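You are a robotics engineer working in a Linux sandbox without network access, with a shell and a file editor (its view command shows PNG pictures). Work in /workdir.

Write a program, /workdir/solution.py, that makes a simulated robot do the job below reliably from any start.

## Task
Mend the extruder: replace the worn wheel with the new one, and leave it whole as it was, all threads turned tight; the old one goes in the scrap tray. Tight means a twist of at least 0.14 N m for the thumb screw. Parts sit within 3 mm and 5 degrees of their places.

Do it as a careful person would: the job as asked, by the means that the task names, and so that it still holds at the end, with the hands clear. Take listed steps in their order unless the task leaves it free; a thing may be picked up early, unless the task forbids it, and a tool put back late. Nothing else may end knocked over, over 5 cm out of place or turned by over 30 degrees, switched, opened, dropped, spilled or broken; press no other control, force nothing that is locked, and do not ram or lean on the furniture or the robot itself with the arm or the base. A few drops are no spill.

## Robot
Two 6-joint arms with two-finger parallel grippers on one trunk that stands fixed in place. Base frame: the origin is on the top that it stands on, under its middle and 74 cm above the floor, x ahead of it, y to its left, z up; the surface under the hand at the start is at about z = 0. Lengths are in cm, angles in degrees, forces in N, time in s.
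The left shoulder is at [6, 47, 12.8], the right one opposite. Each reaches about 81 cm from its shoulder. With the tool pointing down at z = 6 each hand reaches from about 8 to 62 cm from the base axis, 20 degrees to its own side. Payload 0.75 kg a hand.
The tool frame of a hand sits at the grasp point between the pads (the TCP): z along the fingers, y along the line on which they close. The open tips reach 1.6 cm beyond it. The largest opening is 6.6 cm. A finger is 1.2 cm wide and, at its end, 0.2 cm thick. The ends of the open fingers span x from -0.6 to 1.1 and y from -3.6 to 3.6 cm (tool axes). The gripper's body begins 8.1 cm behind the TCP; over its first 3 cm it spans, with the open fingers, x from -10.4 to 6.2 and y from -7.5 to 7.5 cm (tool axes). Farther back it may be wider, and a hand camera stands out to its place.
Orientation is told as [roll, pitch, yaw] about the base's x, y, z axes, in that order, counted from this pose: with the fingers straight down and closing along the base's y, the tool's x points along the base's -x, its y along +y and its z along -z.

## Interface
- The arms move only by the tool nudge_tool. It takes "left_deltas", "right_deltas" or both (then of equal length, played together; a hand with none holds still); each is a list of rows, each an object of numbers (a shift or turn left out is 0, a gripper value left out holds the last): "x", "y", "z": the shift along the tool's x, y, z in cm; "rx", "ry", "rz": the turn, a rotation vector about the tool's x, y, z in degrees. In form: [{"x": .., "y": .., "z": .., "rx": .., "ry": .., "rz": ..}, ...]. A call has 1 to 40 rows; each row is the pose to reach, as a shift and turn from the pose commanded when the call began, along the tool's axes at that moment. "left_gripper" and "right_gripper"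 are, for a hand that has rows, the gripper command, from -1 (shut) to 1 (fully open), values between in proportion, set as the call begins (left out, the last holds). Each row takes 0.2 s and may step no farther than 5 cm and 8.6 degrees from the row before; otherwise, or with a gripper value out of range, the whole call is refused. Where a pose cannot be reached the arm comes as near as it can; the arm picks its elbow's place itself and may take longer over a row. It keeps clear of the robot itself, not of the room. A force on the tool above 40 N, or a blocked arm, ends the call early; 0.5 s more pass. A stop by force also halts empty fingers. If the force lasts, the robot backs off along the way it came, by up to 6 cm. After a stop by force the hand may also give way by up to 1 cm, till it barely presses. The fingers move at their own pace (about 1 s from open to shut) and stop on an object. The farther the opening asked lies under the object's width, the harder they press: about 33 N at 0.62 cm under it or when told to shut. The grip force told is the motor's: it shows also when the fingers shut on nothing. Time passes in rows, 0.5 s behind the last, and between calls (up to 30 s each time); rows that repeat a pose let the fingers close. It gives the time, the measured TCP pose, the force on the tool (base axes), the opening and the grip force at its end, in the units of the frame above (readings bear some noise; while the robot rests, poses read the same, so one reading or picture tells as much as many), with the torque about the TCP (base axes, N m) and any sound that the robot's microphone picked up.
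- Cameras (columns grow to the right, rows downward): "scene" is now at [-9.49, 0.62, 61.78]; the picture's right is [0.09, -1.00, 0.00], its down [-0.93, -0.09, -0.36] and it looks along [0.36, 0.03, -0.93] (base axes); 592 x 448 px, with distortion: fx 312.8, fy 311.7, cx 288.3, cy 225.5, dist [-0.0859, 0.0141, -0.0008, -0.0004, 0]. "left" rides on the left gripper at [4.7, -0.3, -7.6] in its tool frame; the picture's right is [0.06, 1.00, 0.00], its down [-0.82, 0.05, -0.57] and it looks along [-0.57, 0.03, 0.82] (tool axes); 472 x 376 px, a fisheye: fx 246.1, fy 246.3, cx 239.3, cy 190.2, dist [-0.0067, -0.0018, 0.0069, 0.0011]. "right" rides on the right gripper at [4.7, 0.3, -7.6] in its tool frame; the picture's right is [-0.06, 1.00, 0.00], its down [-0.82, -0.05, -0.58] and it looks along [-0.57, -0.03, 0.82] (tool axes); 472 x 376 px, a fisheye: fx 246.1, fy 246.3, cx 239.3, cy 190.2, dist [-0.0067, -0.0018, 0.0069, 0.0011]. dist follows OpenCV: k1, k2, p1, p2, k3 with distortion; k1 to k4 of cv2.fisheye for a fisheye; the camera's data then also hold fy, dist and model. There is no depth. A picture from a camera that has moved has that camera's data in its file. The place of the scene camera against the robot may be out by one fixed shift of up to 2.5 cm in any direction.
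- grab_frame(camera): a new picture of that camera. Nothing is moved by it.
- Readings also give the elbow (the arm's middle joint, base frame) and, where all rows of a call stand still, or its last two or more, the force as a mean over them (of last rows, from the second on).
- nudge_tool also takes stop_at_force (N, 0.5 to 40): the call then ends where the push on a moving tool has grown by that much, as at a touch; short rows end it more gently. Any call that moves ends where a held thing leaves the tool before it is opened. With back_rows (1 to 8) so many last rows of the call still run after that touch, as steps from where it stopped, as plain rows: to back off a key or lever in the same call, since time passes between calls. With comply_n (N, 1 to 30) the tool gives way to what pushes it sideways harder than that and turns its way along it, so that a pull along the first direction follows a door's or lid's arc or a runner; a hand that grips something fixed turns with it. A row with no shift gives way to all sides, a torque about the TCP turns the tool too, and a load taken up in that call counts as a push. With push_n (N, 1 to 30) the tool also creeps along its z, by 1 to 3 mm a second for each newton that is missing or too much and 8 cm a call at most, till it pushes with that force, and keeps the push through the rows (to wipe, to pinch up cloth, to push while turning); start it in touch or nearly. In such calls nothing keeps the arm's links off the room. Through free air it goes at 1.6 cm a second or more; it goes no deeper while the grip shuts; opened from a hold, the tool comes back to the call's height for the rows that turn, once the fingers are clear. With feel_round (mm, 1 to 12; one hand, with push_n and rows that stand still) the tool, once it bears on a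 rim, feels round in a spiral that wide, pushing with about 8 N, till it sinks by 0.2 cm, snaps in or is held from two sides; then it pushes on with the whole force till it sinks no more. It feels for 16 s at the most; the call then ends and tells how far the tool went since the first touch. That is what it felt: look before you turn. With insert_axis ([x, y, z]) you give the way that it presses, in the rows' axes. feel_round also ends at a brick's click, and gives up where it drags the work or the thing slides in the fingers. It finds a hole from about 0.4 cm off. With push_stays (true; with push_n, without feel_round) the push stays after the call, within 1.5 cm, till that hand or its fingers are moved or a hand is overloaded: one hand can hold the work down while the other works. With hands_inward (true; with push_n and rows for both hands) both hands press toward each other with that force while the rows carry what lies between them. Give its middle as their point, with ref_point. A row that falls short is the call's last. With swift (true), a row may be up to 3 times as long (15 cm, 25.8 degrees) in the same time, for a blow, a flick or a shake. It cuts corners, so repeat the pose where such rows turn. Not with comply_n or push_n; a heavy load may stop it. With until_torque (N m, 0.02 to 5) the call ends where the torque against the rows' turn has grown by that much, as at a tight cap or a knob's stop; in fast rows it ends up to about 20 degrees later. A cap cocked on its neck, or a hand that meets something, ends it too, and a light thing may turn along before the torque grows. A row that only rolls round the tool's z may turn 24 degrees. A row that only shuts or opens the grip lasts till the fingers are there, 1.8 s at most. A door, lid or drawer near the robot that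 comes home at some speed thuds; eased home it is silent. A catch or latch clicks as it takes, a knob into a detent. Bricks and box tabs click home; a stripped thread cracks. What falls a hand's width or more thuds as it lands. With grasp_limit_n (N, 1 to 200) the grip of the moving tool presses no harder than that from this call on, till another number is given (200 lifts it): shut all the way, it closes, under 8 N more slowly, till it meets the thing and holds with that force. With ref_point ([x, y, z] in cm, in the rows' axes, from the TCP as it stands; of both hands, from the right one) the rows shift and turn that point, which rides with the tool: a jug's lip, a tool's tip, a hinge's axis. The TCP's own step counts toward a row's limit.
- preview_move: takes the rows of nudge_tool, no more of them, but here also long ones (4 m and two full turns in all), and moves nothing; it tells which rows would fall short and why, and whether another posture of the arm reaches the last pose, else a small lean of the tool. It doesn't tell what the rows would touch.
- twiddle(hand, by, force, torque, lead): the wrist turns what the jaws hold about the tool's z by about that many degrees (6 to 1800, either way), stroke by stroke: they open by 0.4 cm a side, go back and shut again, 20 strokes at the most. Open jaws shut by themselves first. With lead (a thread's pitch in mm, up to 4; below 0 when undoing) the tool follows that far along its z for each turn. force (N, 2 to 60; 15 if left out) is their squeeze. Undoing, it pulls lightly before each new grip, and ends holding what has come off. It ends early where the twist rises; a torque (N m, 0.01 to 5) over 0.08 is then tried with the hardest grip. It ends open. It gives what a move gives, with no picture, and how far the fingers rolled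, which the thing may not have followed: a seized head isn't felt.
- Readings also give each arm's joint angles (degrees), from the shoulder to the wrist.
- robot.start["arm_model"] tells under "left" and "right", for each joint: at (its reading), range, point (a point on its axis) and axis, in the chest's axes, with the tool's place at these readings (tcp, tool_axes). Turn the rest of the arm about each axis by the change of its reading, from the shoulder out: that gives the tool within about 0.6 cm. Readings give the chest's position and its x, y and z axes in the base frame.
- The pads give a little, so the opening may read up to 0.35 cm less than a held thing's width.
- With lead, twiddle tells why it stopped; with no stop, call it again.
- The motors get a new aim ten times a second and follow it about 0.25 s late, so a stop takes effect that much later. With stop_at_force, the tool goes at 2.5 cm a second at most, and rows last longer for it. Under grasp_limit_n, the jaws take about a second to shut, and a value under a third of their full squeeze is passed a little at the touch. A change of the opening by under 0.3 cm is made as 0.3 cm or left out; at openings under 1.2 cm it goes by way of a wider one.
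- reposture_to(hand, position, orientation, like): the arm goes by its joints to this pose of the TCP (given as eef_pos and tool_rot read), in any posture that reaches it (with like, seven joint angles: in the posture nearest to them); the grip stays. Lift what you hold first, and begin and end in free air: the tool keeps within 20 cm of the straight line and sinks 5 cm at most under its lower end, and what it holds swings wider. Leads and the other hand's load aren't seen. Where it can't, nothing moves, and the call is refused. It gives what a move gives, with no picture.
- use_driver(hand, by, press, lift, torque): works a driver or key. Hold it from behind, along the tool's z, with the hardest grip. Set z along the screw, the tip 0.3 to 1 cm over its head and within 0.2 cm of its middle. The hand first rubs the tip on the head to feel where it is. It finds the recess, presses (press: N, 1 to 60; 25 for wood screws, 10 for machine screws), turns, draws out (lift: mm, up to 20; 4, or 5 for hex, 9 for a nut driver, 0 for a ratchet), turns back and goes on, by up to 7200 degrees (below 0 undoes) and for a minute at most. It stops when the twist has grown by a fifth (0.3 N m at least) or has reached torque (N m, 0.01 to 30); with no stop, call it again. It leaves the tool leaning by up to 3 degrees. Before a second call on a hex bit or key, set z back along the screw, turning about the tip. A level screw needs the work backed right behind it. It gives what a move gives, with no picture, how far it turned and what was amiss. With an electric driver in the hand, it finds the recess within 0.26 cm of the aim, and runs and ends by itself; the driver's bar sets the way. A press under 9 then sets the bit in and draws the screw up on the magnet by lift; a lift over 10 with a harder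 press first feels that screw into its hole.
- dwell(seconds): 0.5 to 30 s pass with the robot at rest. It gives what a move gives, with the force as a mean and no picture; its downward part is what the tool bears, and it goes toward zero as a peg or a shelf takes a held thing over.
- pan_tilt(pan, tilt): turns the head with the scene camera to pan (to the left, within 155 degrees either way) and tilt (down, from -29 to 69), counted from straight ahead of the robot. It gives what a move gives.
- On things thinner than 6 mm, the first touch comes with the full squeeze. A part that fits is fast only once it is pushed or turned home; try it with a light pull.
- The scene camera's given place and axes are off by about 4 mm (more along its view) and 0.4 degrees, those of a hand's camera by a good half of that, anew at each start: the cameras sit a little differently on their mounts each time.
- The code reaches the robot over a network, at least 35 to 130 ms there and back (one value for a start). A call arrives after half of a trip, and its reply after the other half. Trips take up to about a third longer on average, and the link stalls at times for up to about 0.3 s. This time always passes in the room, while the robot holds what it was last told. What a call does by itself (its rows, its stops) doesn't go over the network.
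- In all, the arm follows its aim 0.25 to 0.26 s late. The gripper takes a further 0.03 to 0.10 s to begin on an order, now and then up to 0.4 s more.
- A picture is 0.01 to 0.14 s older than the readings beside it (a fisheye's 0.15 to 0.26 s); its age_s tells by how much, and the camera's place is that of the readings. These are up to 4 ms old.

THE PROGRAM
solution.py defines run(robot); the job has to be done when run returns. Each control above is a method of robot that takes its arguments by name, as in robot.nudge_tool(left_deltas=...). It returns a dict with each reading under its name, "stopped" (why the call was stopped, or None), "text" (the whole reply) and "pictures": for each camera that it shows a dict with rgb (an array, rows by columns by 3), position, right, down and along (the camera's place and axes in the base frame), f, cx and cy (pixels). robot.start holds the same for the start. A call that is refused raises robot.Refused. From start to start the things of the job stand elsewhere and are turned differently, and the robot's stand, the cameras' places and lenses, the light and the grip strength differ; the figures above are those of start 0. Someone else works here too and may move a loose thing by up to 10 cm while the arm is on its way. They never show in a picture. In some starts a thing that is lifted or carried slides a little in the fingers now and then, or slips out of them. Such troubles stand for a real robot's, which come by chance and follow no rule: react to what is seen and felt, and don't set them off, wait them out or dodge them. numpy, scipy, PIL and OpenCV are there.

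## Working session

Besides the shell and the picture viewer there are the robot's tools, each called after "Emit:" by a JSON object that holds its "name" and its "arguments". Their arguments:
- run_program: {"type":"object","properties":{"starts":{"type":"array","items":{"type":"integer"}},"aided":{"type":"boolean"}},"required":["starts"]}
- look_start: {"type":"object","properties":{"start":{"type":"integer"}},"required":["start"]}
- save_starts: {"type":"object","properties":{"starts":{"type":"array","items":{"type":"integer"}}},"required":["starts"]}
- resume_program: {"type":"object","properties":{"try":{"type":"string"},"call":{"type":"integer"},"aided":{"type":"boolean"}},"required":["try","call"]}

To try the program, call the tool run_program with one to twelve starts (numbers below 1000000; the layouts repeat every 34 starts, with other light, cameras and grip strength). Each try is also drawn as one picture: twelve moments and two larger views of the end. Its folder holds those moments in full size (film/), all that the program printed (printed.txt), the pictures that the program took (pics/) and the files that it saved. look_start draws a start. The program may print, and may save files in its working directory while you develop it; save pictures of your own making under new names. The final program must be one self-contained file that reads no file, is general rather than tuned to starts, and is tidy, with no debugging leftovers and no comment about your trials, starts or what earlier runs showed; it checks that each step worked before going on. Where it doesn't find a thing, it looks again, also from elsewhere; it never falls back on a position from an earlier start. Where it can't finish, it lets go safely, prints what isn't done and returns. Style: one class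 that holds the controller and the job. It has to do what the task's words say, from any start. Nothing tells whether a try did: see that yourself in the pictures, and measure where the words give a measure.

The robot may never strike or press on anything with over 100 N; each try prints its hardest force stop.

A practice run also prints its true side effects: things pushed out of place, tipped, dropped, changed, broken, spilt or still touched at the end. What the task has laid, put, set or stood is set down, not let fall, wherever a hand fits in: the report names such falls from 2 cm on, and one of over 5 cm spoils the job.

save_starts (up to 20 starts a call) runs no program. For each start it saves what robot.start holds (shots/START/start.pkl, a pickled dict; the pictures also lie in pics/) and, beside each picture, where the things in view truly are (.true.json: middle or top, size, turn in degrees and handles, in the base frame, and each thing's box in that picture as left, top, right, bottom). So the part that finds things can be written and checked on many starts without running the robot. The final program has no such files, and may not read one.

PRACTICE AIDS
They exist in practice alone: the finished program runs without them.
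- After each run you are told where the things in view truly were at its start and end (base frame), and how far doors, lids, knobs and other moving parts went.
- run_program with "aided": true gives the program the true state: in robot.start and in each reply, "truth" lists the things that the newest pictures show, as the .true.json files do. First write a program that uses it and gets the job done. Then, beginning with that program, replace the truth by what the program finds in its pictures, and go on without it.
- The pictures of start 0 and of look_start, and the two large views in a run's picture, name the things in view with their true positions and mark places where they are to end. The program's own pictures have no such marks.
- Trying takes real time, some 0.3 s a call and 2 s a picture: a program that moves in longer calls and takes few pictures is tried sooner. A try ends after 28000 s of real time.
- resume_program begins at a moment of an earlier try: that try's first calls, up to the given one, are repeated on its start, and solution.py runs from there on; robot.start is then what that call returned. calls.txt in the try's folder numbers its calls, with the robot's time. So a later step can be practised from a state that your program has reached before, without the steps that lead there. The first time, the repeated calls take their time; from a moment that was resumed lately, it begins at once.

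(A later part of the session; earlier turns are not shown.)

```bash
cd /workdir && sed -n 1,420p dev/part_job.py
```

```text
from part_find import *

# ---------------------------------------------------------------- the things and the robot

POST, HOLE, TIP = 4.6, 2.4, 9.2
BODY = [prism(0, 0, 4.5, 7.0, 0.05, 0, 0.7, "wood"), prism(0, 0, 2.914, 5.62, 0.6, 4.55, 5.4, "yellow"),
        prism(0, 0, 2.2, 5.2, 0.3, 0.7, 4.55), prism(0, 0, 4.3, 1.35, 0.1, 5.4, 6.6), rod(0, 0, 0.27, 5.4, 9.25),
        rod(0, POST, 0.6, 5.4, 8.7), rod(0, -POST, 0.6, 5.4, 8.7), hole(0, POST, 0.27, 8.7), hole(0, -POST, 0.27, 8.7)]
WHOLE = [*BODY[:2], prism(0, 0, 1.2, 5.6, 0.6, 8.7, 9.5, "purple"), *BODY[2:], rod(0, 0, 2.4, 7.0, 7.6),
         rod(0, POST, 1.1, 9.5, 11.3), rod(0, -POST, 1.1, 9.5, 11.3)]
WHEEL = [rod(0, 0, 0.72, 0.08, 1.52, "brass"), hole(0, 0, 0.3, 1.52)]
WORN = [rod(0, 0, 0.72, 0.08, 1.52, "dull")]
WHEEL_IN_HAND = [rod(0, 0, 0.72, 0.08, 1.52, "dark")]
GEAR = [rod(0, 0, 2.35, 0, 0.6, "white"), rod(0, 0, 0.9, 0.6, 1.6), hole(0, 0, 0.3, 1.6)]
BRIDGE = [prism(0, 0, 1.2, 5.6, 0.6, 0, 0.8, "purple"), *(hole(0, y, 0.3, 0.8) for y in (0, POST, -POST))]
SCREW = [rod(0, 0, radius, foot, top, "steel") for radius, foot, top in
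         ((0.95, 1.55, 2.6), (0.48, 1.2, 1.55), (0.22, 0, 1.2), (0.95, 1.55, 1.55), (0.95, 2.6, 2.6))]
TRAY = [prism(0, 0, 4.5, 6.0, 1.0, 0, 2.5, "red")]
BLOCK = [prism(0, 0, 2.2, 4.6, 0.43, 0, 1.8, "pine"), hole(0, HOLE, 0.28, 1.8), hole(0, -HOLE, 0.28, 1.8)]
MAST = [rod(0, 0, 4.7, 0, 6.2), rod(0, 0, 3.2, 6.2, 12.5)] + [rod(3 - 0.37 * z, 0, 2.6, z, z + 4) for z in range(12, 52, 4)]

TRAVEL = 16.0
SCREW_GRIP = 11.6
WRIST, WRIST_BACK, EASY_REACH = 160.0, 20.0, (20.0, 51.0)
PICK_LEAN, PUT_LEAN = 40, -50
SLACK = np.array([(-0.2, -2.75, -1.0, -0.4, -0.5, -0.4), (0.2, 0.3, 0.4, 0.4, 0.5, 0.4)])
SURE_SLACK = np.array([(9, -2.0, -0.55, 9, -0.2, 9), (-9, -0.25, 0.1, -9, 0.2, -9)])
SAG = np.array([0, -0.9, -0.2, 0, 0, 0])
JOINT_STEP = np.array([0.03, 0.12, 0.06, 0.06, 0.06, 0.15])
PECKS = 0.12 * np.array([(0, 0), (0, 0), (0, -1), (0, 1), (1, 0), (-1, 0), (0, -2), (0, 2), (0, -3), (0, 3)])


def thing(name, model, score=0.3, tilts=(0,), **grasp):
    """Something of the job: its frame is its pose, or None if unknown; tilts are the ways it can rest."""
    return SimpleNamespace(name=name, model=model, score=score, tilts=tilts, frame=None, tilt=0,
                           socket=None, last_socket=None, lost=False, **grasp)


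def socket(host, y, seat, mouth):
    """A place on a host where a part engages at the mouth's height and rests at the seat's."""
    return SimpleNamespace(host=host, y=y, seat=seat, mouth=mouth)


def place_in(socket, height=None):
    return socket.host.frame @ level((0, socket.y, socket.seat if height is None else height))


def lowest(part, frame):
    return min(carry(frame, rims(solid))[:, 2].min() for solid in part.model)


def resting(part, tilt):
    """A part's pose on the top with its body over the origin, tipped toward y."""
    frame = pose(turn=(-tilt, 0, 0)) @ pose((0, 0, -(part.model[0].foot + part.model[0].top) / 2))
    return raised(frame, -lowest(part, frame)) if tilt else np.eye(4)


def ground(part):
    """The level pose on the top under a part that lies there."""
    return part.frame @ inv(resting(part, part.tilt))


def hand_points(opening):
    """Points on the fingers, their rail, the camera and the bracket opposite, in the tool frame."""
    inner = opening / 2
    slices = [(-0.1, 0.9, inner, inner + 0.2, 1.5), (-0.7, 1.2, inner, inner + 1.1, 0),
              (-1.4, 1.5, inner, inner + 2.4, -2), (-1.6, 1.6, inner, inner + 3, -4), (-1.6, 1.6, inner, inner + 3, -6),
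              (-2.5, 2.5, 0, 7.5, -8.1), (-2.5, 2.5, 0, 7.5, -11), (3, 6.2, 0, 1.5, -6.5), (3, 6.2, 0, 1.5, -10),
              (-10.4, -4, 0, 2.8, -8.1), (-10.4, -4, 0, 2.8, -14)]
    return np.array([(x, side * y, z) for x0, x1, y0, y1, z in slices for side in (1, -1)
                     for x in np.linspace(x0, x1, int((x1 - x0) / 2.5) + 2)
                     for y in np.linspace(y0, y1, int((y1 - y0) / 2.5) + 2)])


def tip_height(tool):
    return carry(tool, finger_corners(0, 0))[:, 2].min()


def hold(part, lean=0.0):
    """The tool's pose in the frame of a part that it grips, leaning about the line of its pads."""
    return level((0, 0, part.height), 90) @ DOWN @ pose(turn=(0, lean, 0)) @ pose((-0.3, 0, -1.1))


def hold_on_top(part, tilt, lean):
    """The same for a part that rests on the top, with the lean from the upright and the fingertips clear."""
    rest = resting(part, tilt)
    tool = rest @ hold(part, lean - tilt)
    return inv(rest) @ raised(tool, max(0.2 - tip_height(tool), 0) * bool(tilt))


class Mender:
    """Drives the right arm by its camera and does the job."""

    def __init__(self, robot):
        self.robot, self.now = robot, robot.start
        self.arm = robot.start["arm_model"]["right"]
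        self.shoulder = np.array(self.arm["point"][0][:2])
        self.aim = self.read()
        self.error, self.head_shift = np.zeros(6), np.zeros(3)
        self.mount = self.room = self.held = self.in_hand = None
        self.scrapped = False
        self.extruder = thing("extruder", BODY)
        self.tray, self.block = thing("tray", TRAY, 0.5), thing("screw block", BLOCK, 0.5)
        self.bridge = thing("bridge", BRIDGE, home=socket(self.extruder, 0, 8.7, TIP), width=2.27, opening=3.8, height=0.65)
        self.gear = thing("gear", GEAR, home=socket(self.extruder, 0, 7.0, TIP), width=1.67, opening=3.2, height=1.3)
        self.worn, self.wheel = (thing(name, model, score, (0, 90), home=socket(self.extruder, 0, 5.4, TIP),
                                       width=1.33, opening=2.4, height=1.1)
                                 for name, model, score in (("worn wheel", WORN, 0.45), ("new wheel", WHEEL, 0.3)))
        self.screws = [thing(name, SCREW, 0.4, (0, 63, 90, 180), home=socket(self.extruder, side * POST, 8.6, 9.5),
                             stand=socket(self.block, -side * HOLE, 0.6, 1.8),
                             width=1.85, opening=3.2, height=2.0, turned=1500)
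                       for name, side in (("right screw", -1), ("left screw", 1))]
        self.things = [self.extruder, self.tray, self.block, self.bridge, self.gear, self.worn, self.wheel, *self.screws]

    # ------------------------------------------------------------ readings

    def call(self, name, **arguments):
        reply = getattr(self.robot, name)(**arguments)
        if "right_eef_pos" in reply:
            self.now = reply
        return reply

    def read(self, hand="right"):
        """The tool's pose as the motors tell it."""
        frame = pose(self.now[hand + "_eef_pos"])
        frame[:3, :3] = Rotation.from_euler("xyz", self.now[hand + "_tool_rot"], degrees=True).as_matrix()
        return frame @ DOWN

    def jacobian(self):
        frame, lines = np.eye(4), []
        for at, angle, point, axis in zip(self.arm["at"], self.now["right_joint angles"],
                                          np.array(self.arm["point"]), np.array(self.arm["axis"])):
            if axis.any():
                lines.append((carry(frame, point), frame[:3, :3] @ axis))
                frame = frame @ pose(point, axis * (angle - at)) @ pose(-point)
        tcp = carry(frame, self.arm["tcp"])
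        return np.array([np.r_[np.radians(np.cross(axis, tcp - point)), axis] for point, axis in lines]).T

    def tool(self):
        """The tool's true pose: the reading, put right by the joints' errors."""
        return moved(self.read(), self.jacobian() @ self.error)

    def load(self):
        """The pose of the part in the hand."""
        return self.tool() @ self.in_hand

    def width(self):
        return self.now["right_gripper_width"]

    def wrist(self):
        return self.now["right_joint angles"][-1]

    def force(self):
        return np.array(self.now.get("right_mean force", self.now["right_contact_force"]))

    def bearing(self, frame):
        """The direction in which the arm points when the tool has this pose."""
        x, y = carry(frame, (0, 0, -WRIST_BACK))[:2] - self.shoulder
        return np.degrees(np.arctan2(y, x))

    def slack(self):
        """How far each joint's command is ahead of the joint."""
        return lsq_linear(self.jacobian(), gap(self.aim, self.read()), SLACK).x

    # ------------------------------------------------------------ moves

    @staticmethod
    def rows(path):
        return [dict(zip(("x", "y", "z", "rx", "ry", "rz"), np.r_[p[:3, 3], turn_of(p)].tolist())) for p in path]

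    def path(self, aim, pace):
        """Rows that lead straight to an aim, rolling the way that keeps the wrist within its range."""
        change = inv(self.aim) @ aim
        wrist = self.wrist() + self.bearing(aim) - self.bearing(self.aim)
        return line(change, wrap(wrist + yaw_of(change)) - wrist, pace)

    def play(self, path, opening=None):
        """Runs rows; a stop or the loss of the held part is trouble."""
        options = {} if opening is None else dict(right_gripper=float(np.clip(opening / 3.3 - 1, -1, 1)))
        while path:
            head, path = path[:40], path[40:]
            stopped = self.call("nudge_tool", right_deltas=self.rows(head), **options)["stopped"]
            self.aim = self.read() if stopped else self.aim @ head[-1]
            if stopped:
                raise RuntimeError(stopped)
            if self.held and not self.holds(self.held):
                raise RuntimeError(f"the {self.held.name} has left the fingers")
            path = [inv(head[-1]) @ p for p in path]

    def steer(self, aim, pace=3.0, opening=None):
        path = self.path(aim, pace)
        self.play(path + path[-1:], opening)

    def aim_for(self, goal):
        return moved(goal, self.jacobian() @ (SAG - self.error))

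    def go(self, goal, opening=None):
        """A move through free air; it ends within about a centimetre of the goal."""
        self.steer(self.aim_for(goal), opening=opening)
        self.aim = moved(self.read(), self.jacobian() @ self.slack())
        if np.linalg.norm(gap(goal, self.tool())[:3]) > 4:
            raise RuntimeError("the arm fell short")

    def step(self, goal):
        """A short move that takes up the slack of the joints that have to turn back."""
        jacobian, slack, change = self.jacobian(), self.slack(), gap(goal, self.tool())
        wanted = np.linalg.solve(jacobian, change)
        taken = np.where(wanted > 0, np.maximum(SURE_SLACK[1] - slack, 0), np.minimum(SURE_SLACK[0] - slack, 0))
        taken[np.abs(wanted) < JOINT_STEP] = 0
        self.steer(moved(self.aim, change + jacobian @ taken), pace=1.5)

    def settle(self, goal, tolerance=0.07, tries=5):
        for _ in range(tries):
            if (np.abs(gap(goal, self.tool())) < tolerance * np.array([1, 1, 2, 10, 10, 10])).all():
                return
            self.step(goal)

    def press(self, goal_at, floor, limit=7.0):
        """Steps down the line of poses goal_at(height) till it is held up or at the floor. Gives the height."""
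        stalls, height = 0, self.tool()[2, 3] - goal_at(0)[2, 3]
        while height > floor:
            self.step(goal_at(height - 0.3))
            before, height = height, self.tool()[2, 3] - goal_at(0)[2, 3]
            stalls = stalls + 1 if height > before - 0.12 else 0
            if self.force()[2] > (limit if stalls else limit + 3) or stalls == 3:
                break
        return height

    def roll(self, angle, sink=0.0, about=0.0):
        """Rolls the hand clockwise about a line along the fingers, `about` cm ahead of their middle."""
        n, axis = int(abs(angle) / 20) + 1, pose((about, 0, 0))
        self.play([axis @ level(sink * s * UP, angle * s) @ inv(axis) for s in np.arange(1, n + 1) / n])

    def grip(self, opening):
        self.play([np.eye(4)], opening)

    def holds(self, part):
        return abs(self.width() - part.width) < 0.35

    def rise(self, height=TRAVEL):
        if self.tool()[2, 3] < height - 1.5:
            self.go(raised(self.tool(), height - self.tool()[2, 3]))

    def over(self, goal, height=TRAVEL, opening=None):
        """Goes over a pose. The hand turns upright over the extruder, where it has room on all sides."""
        goal = raised(goal, height - goal[2, 3])
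        self.rise()
        if abs(wrap(yaw_of(goal) - yaw_of(self.tool()))) > 10:
            for frame in (self.tool(), goal):
                self.go(level(carry(self.extruder.frame, height * UP), yaw_of(frame)) @ DOWN)
        self.go(goal, opening)

    def park(self):
        """Takes the right hand up and out of the head camera's way."""
        self.rise(24)
        self.go(level((*self.shoulder + (14, 9), 30), 90) @ DOWN)

    def park_left(self):
        """Takes the left hand up, leaning so that its wrist stays in reach, and then aside."""
        start, shoulder = self.read("left"), np.array(self.robot.start["arm_model"]["left"]["point"][0])
        if start[1, 3] > shoulder[1] - 8:
            return
        axis = np.cross(start[:3, 3] - shoulder, UP)
        up = moved(start, np.r_[max(35 - start[2, 3], 0) * UP, 25 * axis / np.linalg.norm(axis)])
        for goal in (up, level((shoulder[0] + 24, shoulder[1], 35)) @ DOWN):
            change = inv(self.read("left")) @ goal
            self.call("nudge_tool", left_deltas=self.rows(line(change, yaw_of(change), 3.0)))
        if self.read("left")[1, 3] < shoulder[1] - 8:
            raise RuntimeError("the left hand does not go aside")

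    # ------------------------------------------------------------ looking

    def calibrate(self):
        """Finds the hand camera's place on the gripper from the fingers' outline."""
        mounts = []
        for opening in (6.6, 4.6, 2.6):
            self.play([np.eye(4)] * 3, opening)
            view = develop(self.call("grab_frame", camera="right")["pictures"]["right"])
            given = inv(view.camera) @ self.read()
            found = fit(view, finger_model(self.width()), given, given, (0.4, 0.4, 0.4, 0, 0, 0), 16)
            if found.share > 0.6:
                mounts.append(inv(found.frame))
        if not mounts:
            raise RuntimeError("the fingers' outline is not clear")
        self.mount = np.mean(mounts, axis=0)

    def look(self):
        view = develop(self.call("grab_frame", camera="right")["pictures"]["right"])
        mask_fingers(view, self.mount, self.width())
        view.camera = self.tool() @ self.mount
        if self.held:
            self.held.frame = self.load()
        return view

    def look_from_head(self, pan=0.0):
        self.call("pan_tilt", pan=pan, tilt=68.0)
        self.call("dwell", seconds=0.5)
        view = develop(self.call("grab_frame", camera="scene")["pictures"]["scene"])
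        view.camera = pose(self.head_shift) @ view.camera
        return view

    def solids(self, *without):
        """The shapes and poses of all that is known to stand about."""
        return [(t.model, t.frame) for t in self.things if t.frame is not None and t not in without] + [(MAST, np.eye(4))]

    def in_sight(self, view, margin, *without):
        """The map of the places on the top that nothing known hides."""
        points = np.insert(GRID, 2, 0.5, axis=2)[::2, ::2]
        covered = sum(hidden(carry(inv(frame), points.reshape(-1, 3)), carry(inv(frame), view.camera[:3, 3]), model, margin)
                      for model, frame in self.solids(*without))
        return cv2.resize(np.float32(covered == 0).reshape(points.shape[:2]), GRID.shape[1::-1])

    def refine(self, view, item, spread, search, pivot=None, model=None):
        """Fits a thing's outline near its known pose; the spread is along and about the pivot's axes."""
        local = inv(view.camera)
        found = fit(view, model or item.model, local @ item.frame, local @ (item.frame if pivot is None else pivot),
                    spread, search, [(other, local @ frame) for other, frame in self.solids(item)[:-1]])
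        found.frame = view.camera @ found.frame
        return found

    def orient(self, host):
        """Looks at the extruder or the block and takes the joints' errors from its outline."""
        view = self.look()
        for search in (10, 30):
            found = self.refine(view, host, (1, 1, 1, 3, 3, 3), search, self.tool())
            if found.share > 0.55 and found.count > 50:
                view.camera = host.frame @ inv(found.frame) @ view.camera
                self.error = np.linalg.solve(self.jacobian(), gap(view.camera @ inv(self.mount), self.read()))
                if self.held:
                    self.held.frame = self.load()
                return view
        host.lost = host is self.block
        raise RuntimeError(f"the outline of the {host.name} is not clear")

    def follow(self, part, search=16):
        """Looks again at a part on the top."""
        turn = 4 * (part is self.bridge or part.tilt % 180 != 0)
        found = self.refine(self.look(), part, (0.7, 0.7, 0, 0, 0, turn), search, ground(part))
        if found.count < 8 or np.linalg.norm(gap(found.frame, part.frame)[:3]) > 1.5:
            part.lost = True
            raise RuntimeError(f"the {part.name} is not where it was")
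        part.frame = found.frame

    def outlooks(self):
        """Views of the top from ever more places."""
        yield self.look()
        for yaw in (90, 180, 0, -80):
            self.over(level(self.extruder.frame[:3, 3], yaw) @ DOWN, 22)
            yield self.look()
        self.park()
        yield self.look_from_head()
        for x, y, yaw in ((2, -24, 90), (20, -24, 90), (20, -8, 0), (10, 6, 90), (4, -14, 160)):
            self.over(level((x, y, 0), yaw) @ DOWN, 26)
            yield self.look()

    def sight(self, view, item, within=np.inf):
        """Looks for a thing on the top in one view; it keeps the turn that is nearest to the last."""
        known = self.extruder.frame if item.frame is None else ground(item)
        near = np.linalg.norm(GRID - known[:2, 3], axis=2) < within
        found = spot(view, item.model[:1], self.in_sight(view, 0.2, item) * (self.room > 1) * near)
        if found.score > item.score:
            yaw = yaw_of(known)
            if item.model[0].radius < item.model[0].half_y:
                yaw += wrap(yaw_of(found.frame) - yaw, 180)
            item.frame = level(found.frame[:3, 3], yaw) @ resting(item, item.tilt)
        return found.score > item.score

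    def study(self, part):
        """Looks straight down on a small part to tell how it lies. Gives False if it is not there."""
        poses = [(height + abs(yaw - 90) / 30, level((*part.frame[:2, 3], height), yaw) @ DOWN @ pose((-4, 0, 0)))
                 for yaw in range(-90, 270, 30) for height in (7, 10, 13)]
        goal = self.choose([(cost, [goal], goal) for cost, goal in poses], part.opening, part)
        self.over(goal, opening=part.opening)
        self.go(goal)
        view, part.tilt = self.look(), 0
        if not self.sight(view, part, 3):
            return False
        score, part.frame, part.tilt = max(((*match(view, part.model, level((*part.frame[:2, 3], 0), yaw) @ resting(part, tilt)), tilt)
                                            for tilt in part.tilts for yaw in range(0, 360, 10 if tilt % 180 else 360)),
                                           key=lambda found: found[0])
        if part in self.screws and part.tilt % 180 == 0:
            middle = project(view, carry(inv(view.camera), (*part.frame[:2, 3], 2)))[0]
            part.tilt = 180 * int(cv2.getRectSubPix(view.maps["dark"], (17, 17), middle).std() > 0.11)
            part.frame = level((*part.frame[:2, 3], 0)) @ resting(part, part.tilt)
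        return score > 0.65

    def in_tray(self):
        """Looks whether the worn wheel lies in the tray."""
        x, y = np.abs(carry(inv(self.tray.frame), np.insert(GRID, 2, 0, axis=2)).T[:2].transpose(0, 2, 1))
        self.scrapped = spot(self.look(), WORN, (x < 4) & (y < 5.5), "red").score > 0.4
        return self.scrapped

    def locate(self, item):
        """Finds a thing that has fallen or been moved. One that is nowhere on the top may be in its socket."""
        item.last_socket, item.socket = item.socket or item.last_socket, None
        item.frame, item.tilt, item.lost = item.frame if item is self.block else None, 0, False
        self.rise()
        for view in self.outlooks():
            if item is self.worn and self.in_tray():
                return
            if self.sight(view, item) and (len(item.tilts) == 1 or self.study(item)):
                return
            item.tilt = 0
        if item.last_socket is None:
            item.lost = True
            raise RuntimeError(f"the {item.name} is not to be seen")
        item.socket, item.frame = item.last_socket, place_in(item.last_socket)

    # ------------------------------------------------------------ planning

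    def clearance(self, points, *without):
        """How far points lie from the nearest thing."""
        cells = np.clip(np.int32((points[:, :2] - GRID[0, 0]) / CELL), 0, np.array(self.room.shape) - 1)
        least = self.room[tuple(cells.T)]
        for model, frame in self.solids(*without):
            x, y, z = carry(inv(frame), points).T
            for solid in model:
                least = np.minimum(least, np.maximum(plan_distance(solid, x, y), np.maximum(z - solid.top, solid.foot - z)))
        return least
```

```bash
cd /workdir && sed -n 420,860p dev/part_job.py
```

```text
    def crowding(self, goal, hand, *without):
        """How much nearer to things than is good the hand comes at a pose and on the way to it."""
        inward = (self.extruder.frame[:3, 3] - goal[:3, 3]) * (0.5, 0.5, 1) + TRAVEL * UP
        way = np.vstack([carry(goal, hand) + shift for shift in (0, 3 * UP, 7 * UP, 12 * UP, inward)])
        return max(1.5 - self.clearance(way, *without).min(), -5 * way[:, 2].min(), 0)

    def strain(self, goal):
        """How far the wrist would lie outside the arm's easy reach and roll."""
        reach = np.linalg.norm(carry(goal, -WRIST_BACK * UP)[:2] - self.shoulder)
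        return abs(reach - np.clip(reach, *EASY_REACH)) + max(abs(wrap(self.bearing(goal) - yaw_of(goal))) - WRIST + 10, 0)

    def in_reach(self, goal):
        above = self.path(self.aim_for(raised(goal, TRAVEL - goal[2, 3])), 6.0)[::-3][::-1]
        low = inv(self.aim) @ self.aim_for(raised(goal, -0.8))
        return "every row is in reach" in self.robot.preview_move(right_deltas=self.rows(above + [low]))["text"]

    def choose(self, options, opening, *without):
        """Of options (cost, tool poses, result), the result of the cheapest whose poses have room and are in reach."""
        queue = sorted((cost + 3 * sum(map(self.strain, goals)), False, k) for k, (cost, goals, _) in enumerate(options))
        hand, previews = hand_points(opening), 0
        while queue and previews < 60:
            cost, weighed, k = heapq.heappop(queue)
            _, goals, result = options[k]
            if weighed:
                previews += 1
                if all(map(self.in_reach, goals)):
                    return result
            elif (crowding := max(self.crowding(goal, hand, *without) for goal in goals)) < 2:
                heapq.heappush(queue, (cost + 20 * crowding, True, k))
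        raise RuntimeError("the hand has no way there")

    def free_place(self, part):
        """A pose for the held part on a bare piece of the top, as upright as the hand can put it."""
        options = []
        for tilt in {*part.tilts, *np.negative(part.tilts)}:
            if tilt_of(resting(part, tilt) @ inv(self.in_hand) @ DOWN) > 55:
                continue
            again = level(0, 180 * (tilt < 0)) @ hold_on_top(part, abs(tilt), PICK_LEAN)
            for yaw in range(-180, 180, 45 if part.tilt else 90):
                frame = level(0, yaw_of(self.extruder.frame) + yaw) @ resting(part, tilt)
                outline = carry(frame, np.insert(footprint(part.model[0], 1.0)[0], 2, 0.3, axis=1))
                for x, y in np.mgrid[2:28:2, -34:6:2].reshape(2, -1).T:
                    place = pose((x, y, 0)) @ frame
                    crowding = max(3.5 - self.clearance(outline + (x, y, 0), part).min(), 0)
                    cost = abs(tilt) / 2 + abs(yaw) / 15 + np.linalg.norm((x, y) - self.extruder.frame[:2, 3]) / 2
                    options.append((cost + 20 * crowding, [place @ inv(self.in_hand)] + [place @ again] * bool(tilt), place))
        return self.choose(options, part.opening, part)

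    # ------------------------------------------------------------ handling

    def close_on(self, part):
        self.play([np.eye(4)] * 2, 0)
        if not self.holds(part):
            part.lost = True
            self.grip(part.opening)
            raise RuntimeError(f"the fingers missed the {part.name}")
        self.held, self.in_hand = part, inv(self.tool()) @ part.frame

    def let_go(self):
        part, self.held = self.held, None
        part.frame = place_in(part.socket) if part.socket else self.load()
        self.grip(part.opening)

    def draw_off(self):
        """Lifts the held part straight up out of its socket."""
        part = self.held
        for _ in range(10):
            if self.load()[2, 3] > part.socket.mouth + 0.7:
                part.last_socket, part.socket = part.socket, None
                return
            axis = place_in(part.socket, self.load()[2, 3] + 0.8)
            self.step(level(axis[:3, 3], yaw_of(self.load())) @ inv(self.in_hand))
            if self.force()[2] < -16:
                break
        self.step(raised(self.tool(), -0.3))
        self.let_go()
        raise RuntimeError(f"the {part.name} does not come off")

    def take_off(self, part):
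        socket = part.socket
        goal = place_in(socket) @ hold(part)
        above = raised(goal, socket.mouth - socket.seat + 0.8)
        self.over(goal, opening=part.opening)
        self.orient(socket.host)
        self.go(raised(above, 0.6))
        self.orient(socket.host)
        self.settle(raised(goal, 1.2), 0.12)
        self.settle(goal)
        part.frame = place_in(socket)
        self.close_on(part)
        self.draw_off()

    def approach(self, part):
        """Brings the open hand high over a part on the top. Gives the hold that it is to take."""
        if part.tilt % 180 == 0 and part is not self.bridge:
            stances = [(part.tilt, yaw) for yaw in range(0, 360, 15)]
        else:
            stances = [(part.tilt, 0), (-part.tilt if part in self.screws else part.tilt, 180)]
        options = []
        for tilt, yaw in stances:
            under = ground(part) @ level(0, yaw)
            for lean in (PICK_LEAN, 20, 0, -20) if tilt else (0, 15, -15, 30, -30):
                frame, grasp = under @ resting(part, tilt), hold_on_top(part, tilt, lean)
                options.append((abs(wrap(yaw_of(under))) / 30 + abs(lean - tilt) / 2, [frame @ grasp], (frame, tilt, grasp)))
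        part.frame, part.tilt, grasp = self.choose(options, part.opening + 0.6, part)
        self.over(part.frame @ grasp, opening=part.opening + 0.6)
        if not self.sight(self.look(), part, 3):
            part.lost = True
            raise RuntimeError(f"the {part.name} is not where it was")
        return grasp

    def take_up(self, part):
        grasp = self.approach(part)
        self.go(raised(part.frame @ grasp, 4.5))
        self.follow(part, 24)
        self.settle(raised(part.frame @ grasp, 2.2), 0.15)
        self.follow(part)
        self.feel_top(part, grasp)
        self.settle(part.frame @ grasp)
        self.follow(part, 8)
        self.settle(part.frame @ grasp, 0.1)
        self.close_on(part)
        spread = (0.3, 0.3, 0, 0, 0, 2 * (part is self.bridge))
        self.in_hand = inv(self.tool()) @ self.refine(self.look(), part, spread, 8, ground(part)).frame

    def feel_top(self, part, grasp):
        """Touches the top beside a part, or the gear's disc, which tells how far the part is from the camera."""
        self.settle(raised(part.frame @ grasp, 1.3), 0.15)
        if self.press(lambda z: raised(part.frame @ grasp, z), -2.0 - part.height) <= -2.0 - part.height:
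            raise RuntimeError("the fingers do not meet the top")
        disc = GEAR[0].top * (part is self.gear)
        part.frame = raised(part.frame, tip_height(self.tool()) - disc - ground(part)[2, 3])
        self.step(part.frame @ grasp)
        self.follow(part)

    def fetch(self, part, lean=35):
        """Gets a part into the hand, leaning no more than this against its axis."""
        for _ in range(5):
            if self.held is not part:
                (self.take_off if part.socket else self.take_up)(part)
            if tilt_of(DOWN @ self.in_hand) < lean:
                return
            self.set_down(self.free_place(part))
            if not self.study(part):
                self.locate(part)
        raise RuntimeError(f"the {part.name} does not come upright")

    def set_down(self, place):
        part, goal = self.held, place @ inv(self.in_hand)
        self.over(goal)
        self.go(raised(goal, 2.6))
        self.settle(raised(goal, 1.4), 0.2)
        if abs(self.press(lambda z: raised(goal, z), -1.3)) > 1.25:
            for item in self.things[1:]:
                item.lost = item is not part and item.socket is None and item.frame is not None
            raise RuntimeError(f"the place for the {part.name} is not bare")
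        self.let_go()
        part.frame, part.tilt = place, 0

    def thread(self, part, socket):
        """Pecks the held part into the mouth of a socket, correcting the aim after each miss."""
        turn = self.choose([(abs(turn), [place_in(socket, socket.mouth) @ level(0, turn) @ inv(self.in_hand)], turn)
                            for turn in (0, 180)], part.opening, *self.things)
        offset = np.zeros(2)

        def goal_at(height):
            return place_in(socket, height) @ level((*offset, 0), turn) @ inv(self.in_hand)

        self.over(goal_at(socket.mouth))
        self.watch_load(self.orient(socket.host))
        self.go(goal_at(socket.mouth + 1.6))
        part.last_socket = socket
        for offset in PECKS:
            self.settle(goal_at(socket.mouth + 0.9), 0.15, 2)
            self.watch_load(self.orient(socket.host))
            self.settle(goal_at(socket.mouth + 0.8), 0.06)
            if self.press(goal_at, socket.mouth - 0.35) <= socket.mouth - 0.35:
                offset, part.socket = carry(inv(place_in(socket)), self.load()[:3, 3])[:2], socket
                return goal_at
            self.step(goal_at(socket.mouth + 1.1))
        self.set_down(self.free_place(part))
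        part.lost = True
        raise RuntimeError(f"the {part.name} does not go into its place")

    def watch_load(self, view):
        """Measures how the held part sits in the fingers; it may have slid down in them."""
        part = self.held
        slid = self.refine(view, part, (0.1, 0, 0.6, 0, 0, 0), 20, model=WHEEL_IN_HAND if part is self.wheel else None)
        if 0.32 < part.frame[2, 3] - slid.frame[2, 3] < 1.3 and slid.share > 0.35:
            part.frame = slid.frame
        if part in (self.bridge, self.gear):
            spread = (0.1, 0.15, 0.15, 2, 1, 1) if part is self.bridge else (0.05, 0.15, 0.02, 0, 0, 0)
            part.frame = self.refine(view, part, spread, 8).frame
        self.in_hand = inv(self.tool()) @ part.frame

    def mesh(self, goal_at):
        """Turns the gear a little under a light push till its teeth drop between the pinion's."""
        floor = self.gear.home.seat + 0.3
        for _ in range(8):
            if self.press(goal_at, floor) <= floor:
                return
            self.steer(self.aim @ self.in_hand @ level(0, 2.5) @ inv(self.in_hand))
            self.in_hand = self.in_hand @ level(0, -2.5)

    def put(self, part, socket):
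        """Takes a part from where it is and lets it down in a socket."""
        self.fetch(part)
        goal_at = self.thread(part, socket)
        if part is self.gear:
            self.mesh(goal_at)
        if self.press(goal_at, socket.seat - 0.3, 12) > socket.seat + 0.3:
            raise RuntimeError(f"the {part.name} does not go down to its seat")
        self.let_go()
        part.tilt = 0

    # ------------------------------------------------------------ thumb screws

    def reach_screw(self, screw):
        goal = place_in(screw.home, SCREW_GRIP) @ level(0, 90) @ DOWN
        self.over(goal, opening=screw.opening)
        self.orient(self.extruder)
        self.go(raised(goal, 2.0))
        self.settle(raised(goal, 0.5), 0.15)
        self.orient(self.extruder)
        self.settle(goal, 0.06)
        return goal[:3, 3]

    def stay_above(self, height):
        """Lifts the hand if it has sunk so far that its fingertips could catch on the bridge."""
        for _ in range(3):
            if self.tool()[2, 3] < height - 0.2:
                self.step(raised(self.tool(), height - self.tool()[2, 3]))

    def pinch(self, screw, centre, wrist, about=0.0):
        """Rolls the open hand to a wrist angle and shuts it on the screw's head."""
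        self.stay_above(centre[2])
        self.roll(wrist - self.wrist())
        self.settle(level(centre, yaw_of(self.tool())) @ DOWN @ pose((-about, 0, 0)), 0.08, 4)
        self.stay_above(centre[2])
        self.play([np.eye(4)] * 2, 0)
        if not self.holds(screw):
            screw.lost = self.width() < screw.width and not screw.turned
            self.grip(screw.opening)
            raise RuntimeError(f"the fingers missed the head of the {screw.name}")

    def undo(self, screw):
        centre = self.reach_screw(screw)
        for k in range(6):
            self.pinch(screw, centre + 0.05 * k * UP, WRIST)
            self.roll(-2 * WRIST, -0.07)
            self.grip(screw.opening)
        screw.turned = 0
        self.stay_above(centre[2] + 0.2)
        self.roll(-self.wrist())

    def turn_in(self, screw, centre):
        """One stroke of the wrist, bit by bit. Gives False as soon as the screw resists."""
        self.pinch(screw, centre, -WRIST)
        free = True
        while free and self.wrist() < WRIST - 20:
            self.roll(32, 0.01)
            screw.turned += 32
            free = self.now["right_torque"][2] < 0.13 and np.linalg.norm(self.force()[:2]) < 14
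        self.grip(screw.opening)
        return free

    def nip(self, screw, centre):
        """Turns a seated screw on till the pads slip on its head. Gives the twist."""
        self.pinch(screw, centre, -25, 0.15)
        twists = []
        while len(twists) < 12 and np.linalg.norm(self.force()[:2]) < 20:
            self.roll(4, about=0.15)
            twists.append(self.now["right_torque"][2])
        self.grip(screw.opening)
        return np.convolve(twists + [0, 0, 0], np.ones(3) / 3, "valid").max()

    # ------------------------------------------------------------ the job

    def find_extruder(self):
        """Finds the extruder from the head, then from the hand; the hand's finding sets the frame."""
        self.rise(34)
        self.park_left()
        self.park()
        self.calibrate()
        self.head_shift, self.error = np.zeros(3), np.zeros(6)
        for pan in (0, -25, 25):
            view = self.look_from_head(pan)
            rough = spot(view, WHOLE[:3])
            if rough.score > 0.2:
                break
        else:
            raise RuntimeError("the extruder is not to be seen")
        for _ in range(2):
            start = inv(view.camera) @ rough.frame
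            rough.frame = view.camera @ fit(view, WHOLE, start, start, (1, 1, 1, 0, 0, 4), 6).frame
        yaw = yaw_of(rough.frame)
        self.go(level((*rough.frame[:2, 3], 19), yaw + 90) @ DOWN, 4.6)
        view = self.look()
        near = spot(view, WHOLE[:3], np.linalg.norm(GRID - rough.frame[:2, 3], axis=2) < 8)
        if near.score < 0.1:
            raise RuntimeError("the hand does not see the extruder")
        found = SimpleNamespace(frame=inv(view.camera) @ level(near.frame[:3, 3], yaw + wrap(yaw_of(near.frame) - yaw, 180)))
        for _ in range(3):
            found = fit(view, WHOLE, found.frame, found.frame, (1, 1, 1, 4, 4, 4), 12)
        if found.share < 0.6:
            raise RuntimeError("the extruder's outline is not clear")
        seen = view.camera @ found.frame

        def upright(x):
            return level((*(seen[:2, 3] + x), 0), yaw)

        def errors(x):
            return np.linalg.solve(self.jacobian(), gap(upright(x) @ inv(seen) @ self.read(), self.read()))

        slopes = np.stack([errors(e) - errors(np.zeros(2)) for e in np.eye(2)], 1)
        best = np.linalg.lstsq(slopes, -errors(np.zeros(2)), rcond=None)[0]
        self.extruder.frame, self.error = upright(best), errors(best)
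        self.head_shift = self.extruder.frame[:3, 3] - rough.frame[:3, 3]
        for part in (self.bridge, self.gear, self.worn, *self.screws):
            part.socket, part.frame = part.home, place_in(part.home)

    def survey(self):
        """Maps the loose things and all else that stands on the top."""
        self.park()
        view = self.look_from_head()
        self.room = np.ones(GRID.shape[:2])
        for item in (self.tray, self.block, self.wheel):
            self.sight(view, item)
        strange = (from_above(view, view.maps["green"], 0) < 0.3) & (self.in_sight(view, 1.5) > 0.5)
        strange = cv2.morphologyEx(np.uint8(strange), cv2.MORPH_OPEN, np.ones((13, 13)))
        self.room = cv2.distanceTransform(1 - strange, cv2.DIST_L2, 5) * CELL
        self.over(self.extruder.frame @ hold(self.bridge))
        for item in (self.tray, self.block, self.wheel):
            if item.frame is None:
                self.locate(item)

    def take_out(self, screw):
        if screw.turned:
            self.undo(screw)
        if screw.socket or self.held is screw:
            self.put(screw, screw.stand)

    def set_aside(self, part):
        if part.socket or self.held is part:
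            self.fetch(part)
            self.set_down(self.free_place(part))

    def tray_place(self):
        """A pose for the held worn wheel on the tray's floor; the hand goes over it to see that the tray is there."""
        options = []
        for x, y in np.mgrid[-1:2, -1:2].reshape(2, -1).T * (1.2, 2.2):
            for yaw, lean in np.mgrid[-45:46:45, 0:46:15].reshape(2, -1).T:
                turned = level(carry(self.tray.frame, (x, y, 0)), yaw) @ hold(self.worn, -lean) @ self.in_hand
                place = raised(turned, 0.4 - lowest(self.worn, turned))
                options.append((np.hypot(x, y) / 2 + abs(yaw) / 20 + lean / 4, [place @ inv(self.in_hand)], place))
        place = self.choose(options, self.worn.opening, self.tray, self.worn)
        self.over(place @ inv(self.in_hand))
        found = self.refine(self.look(), self.tray, (1, 1, 0, 0, 0, 4), 24)
        if found.share < 0.4 or found.count < 40:
            self.tray.lost = True
            raise RuntimeError("the tray is not where it was")
        place, self.tray.frame = found.frame @ inv(self.tray.frame) @ place, found.frame
        return place

    def scrap(self):
        if not self.scrapped:
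            self.fetch(self.worn, 181)
            self.rise()
            self.set_down(self.tray_place())
            self.rise(9)
            if not self.in_tray():
                self.worn.lost = True
                raise RuntimeError("the worn wheel is not seen in the tray")

    def tighten(self, screw):
        if screw.socket is not screw.home:
            self.put(screw, screw.home)
        centre = self.reach_screw(screw)
        while screw.turned < 2600:
            height = max(0.25 - screw.turned / 6000, 0)
            if not self.turn_in(screw, centre + height * UP) and self.nip(screw, centre) > 0.22:
                break
        if not 900 < screw.turned < 2600:
            self.undo(screw)
            self.take_off(screw)
            raise RuntimeError(f"the {screw.name} does not take its thread")

    def recover(self):
        """Gets the hand up and its bearings back, and finds what has been lost."""
        part = self.held
        if part and not self.holds(part):
            part.frame, part.lost, self.held = None, True, None
        elif part and part.socket:
            self.draw_off()
        self.rise()
        if self.room is not None:
            self.over(self.extruder.frame @ hold(self.bridge))
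            self.orient(self.extruder)
        for item in self.things:
            if item.lost:
                self.locate(item)

    def withdraw(self):
        """Sets down what the hand still holds and takes it away."""
        if self.held:
            self.set_down(self.free_place(self.held))
        self.park()

    def attempt(self, name, action, *arguments):
        for tries in range(5):
            try:
                if tries:
                    self.recover()
                action(*arguments)
                return True
            except (RuntimeError, self.robot.Refused) as trouble:
                print(f"{name}: {trouble}")
        return False

    def mend(self):
        steps = [("find the extruder", self.find_extruder), ("look over the top", self.survey),
                 *((f"take out the {screw.name}", self.take_out, screw) for screw in self.screws),
                 *((f"take off the {part.name}", self.set_aside, part) for part in (self.bridge, self.gear)),
                 ("put the worn wheel in the tray", self.scrap),
                 *((f"fit the {part.name}", self.put, part, part.home)
                   for part in (self.wheel, self.gear, self.bridge, *self.screws)),
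                 *((f"tighten the {screw.name}", self.tighten, screw) for screw in self.screws)]
        while steps and self.attempt(*steps[0]):
            steps.pop(0)
        self.attempt("take the hand away", self.withdraw)
        print("Not done: " + ", ".join(step[0] for step in steps) if steps else "The extruder is mended.")


def run(robot):
    Mender(robot).mend()
```

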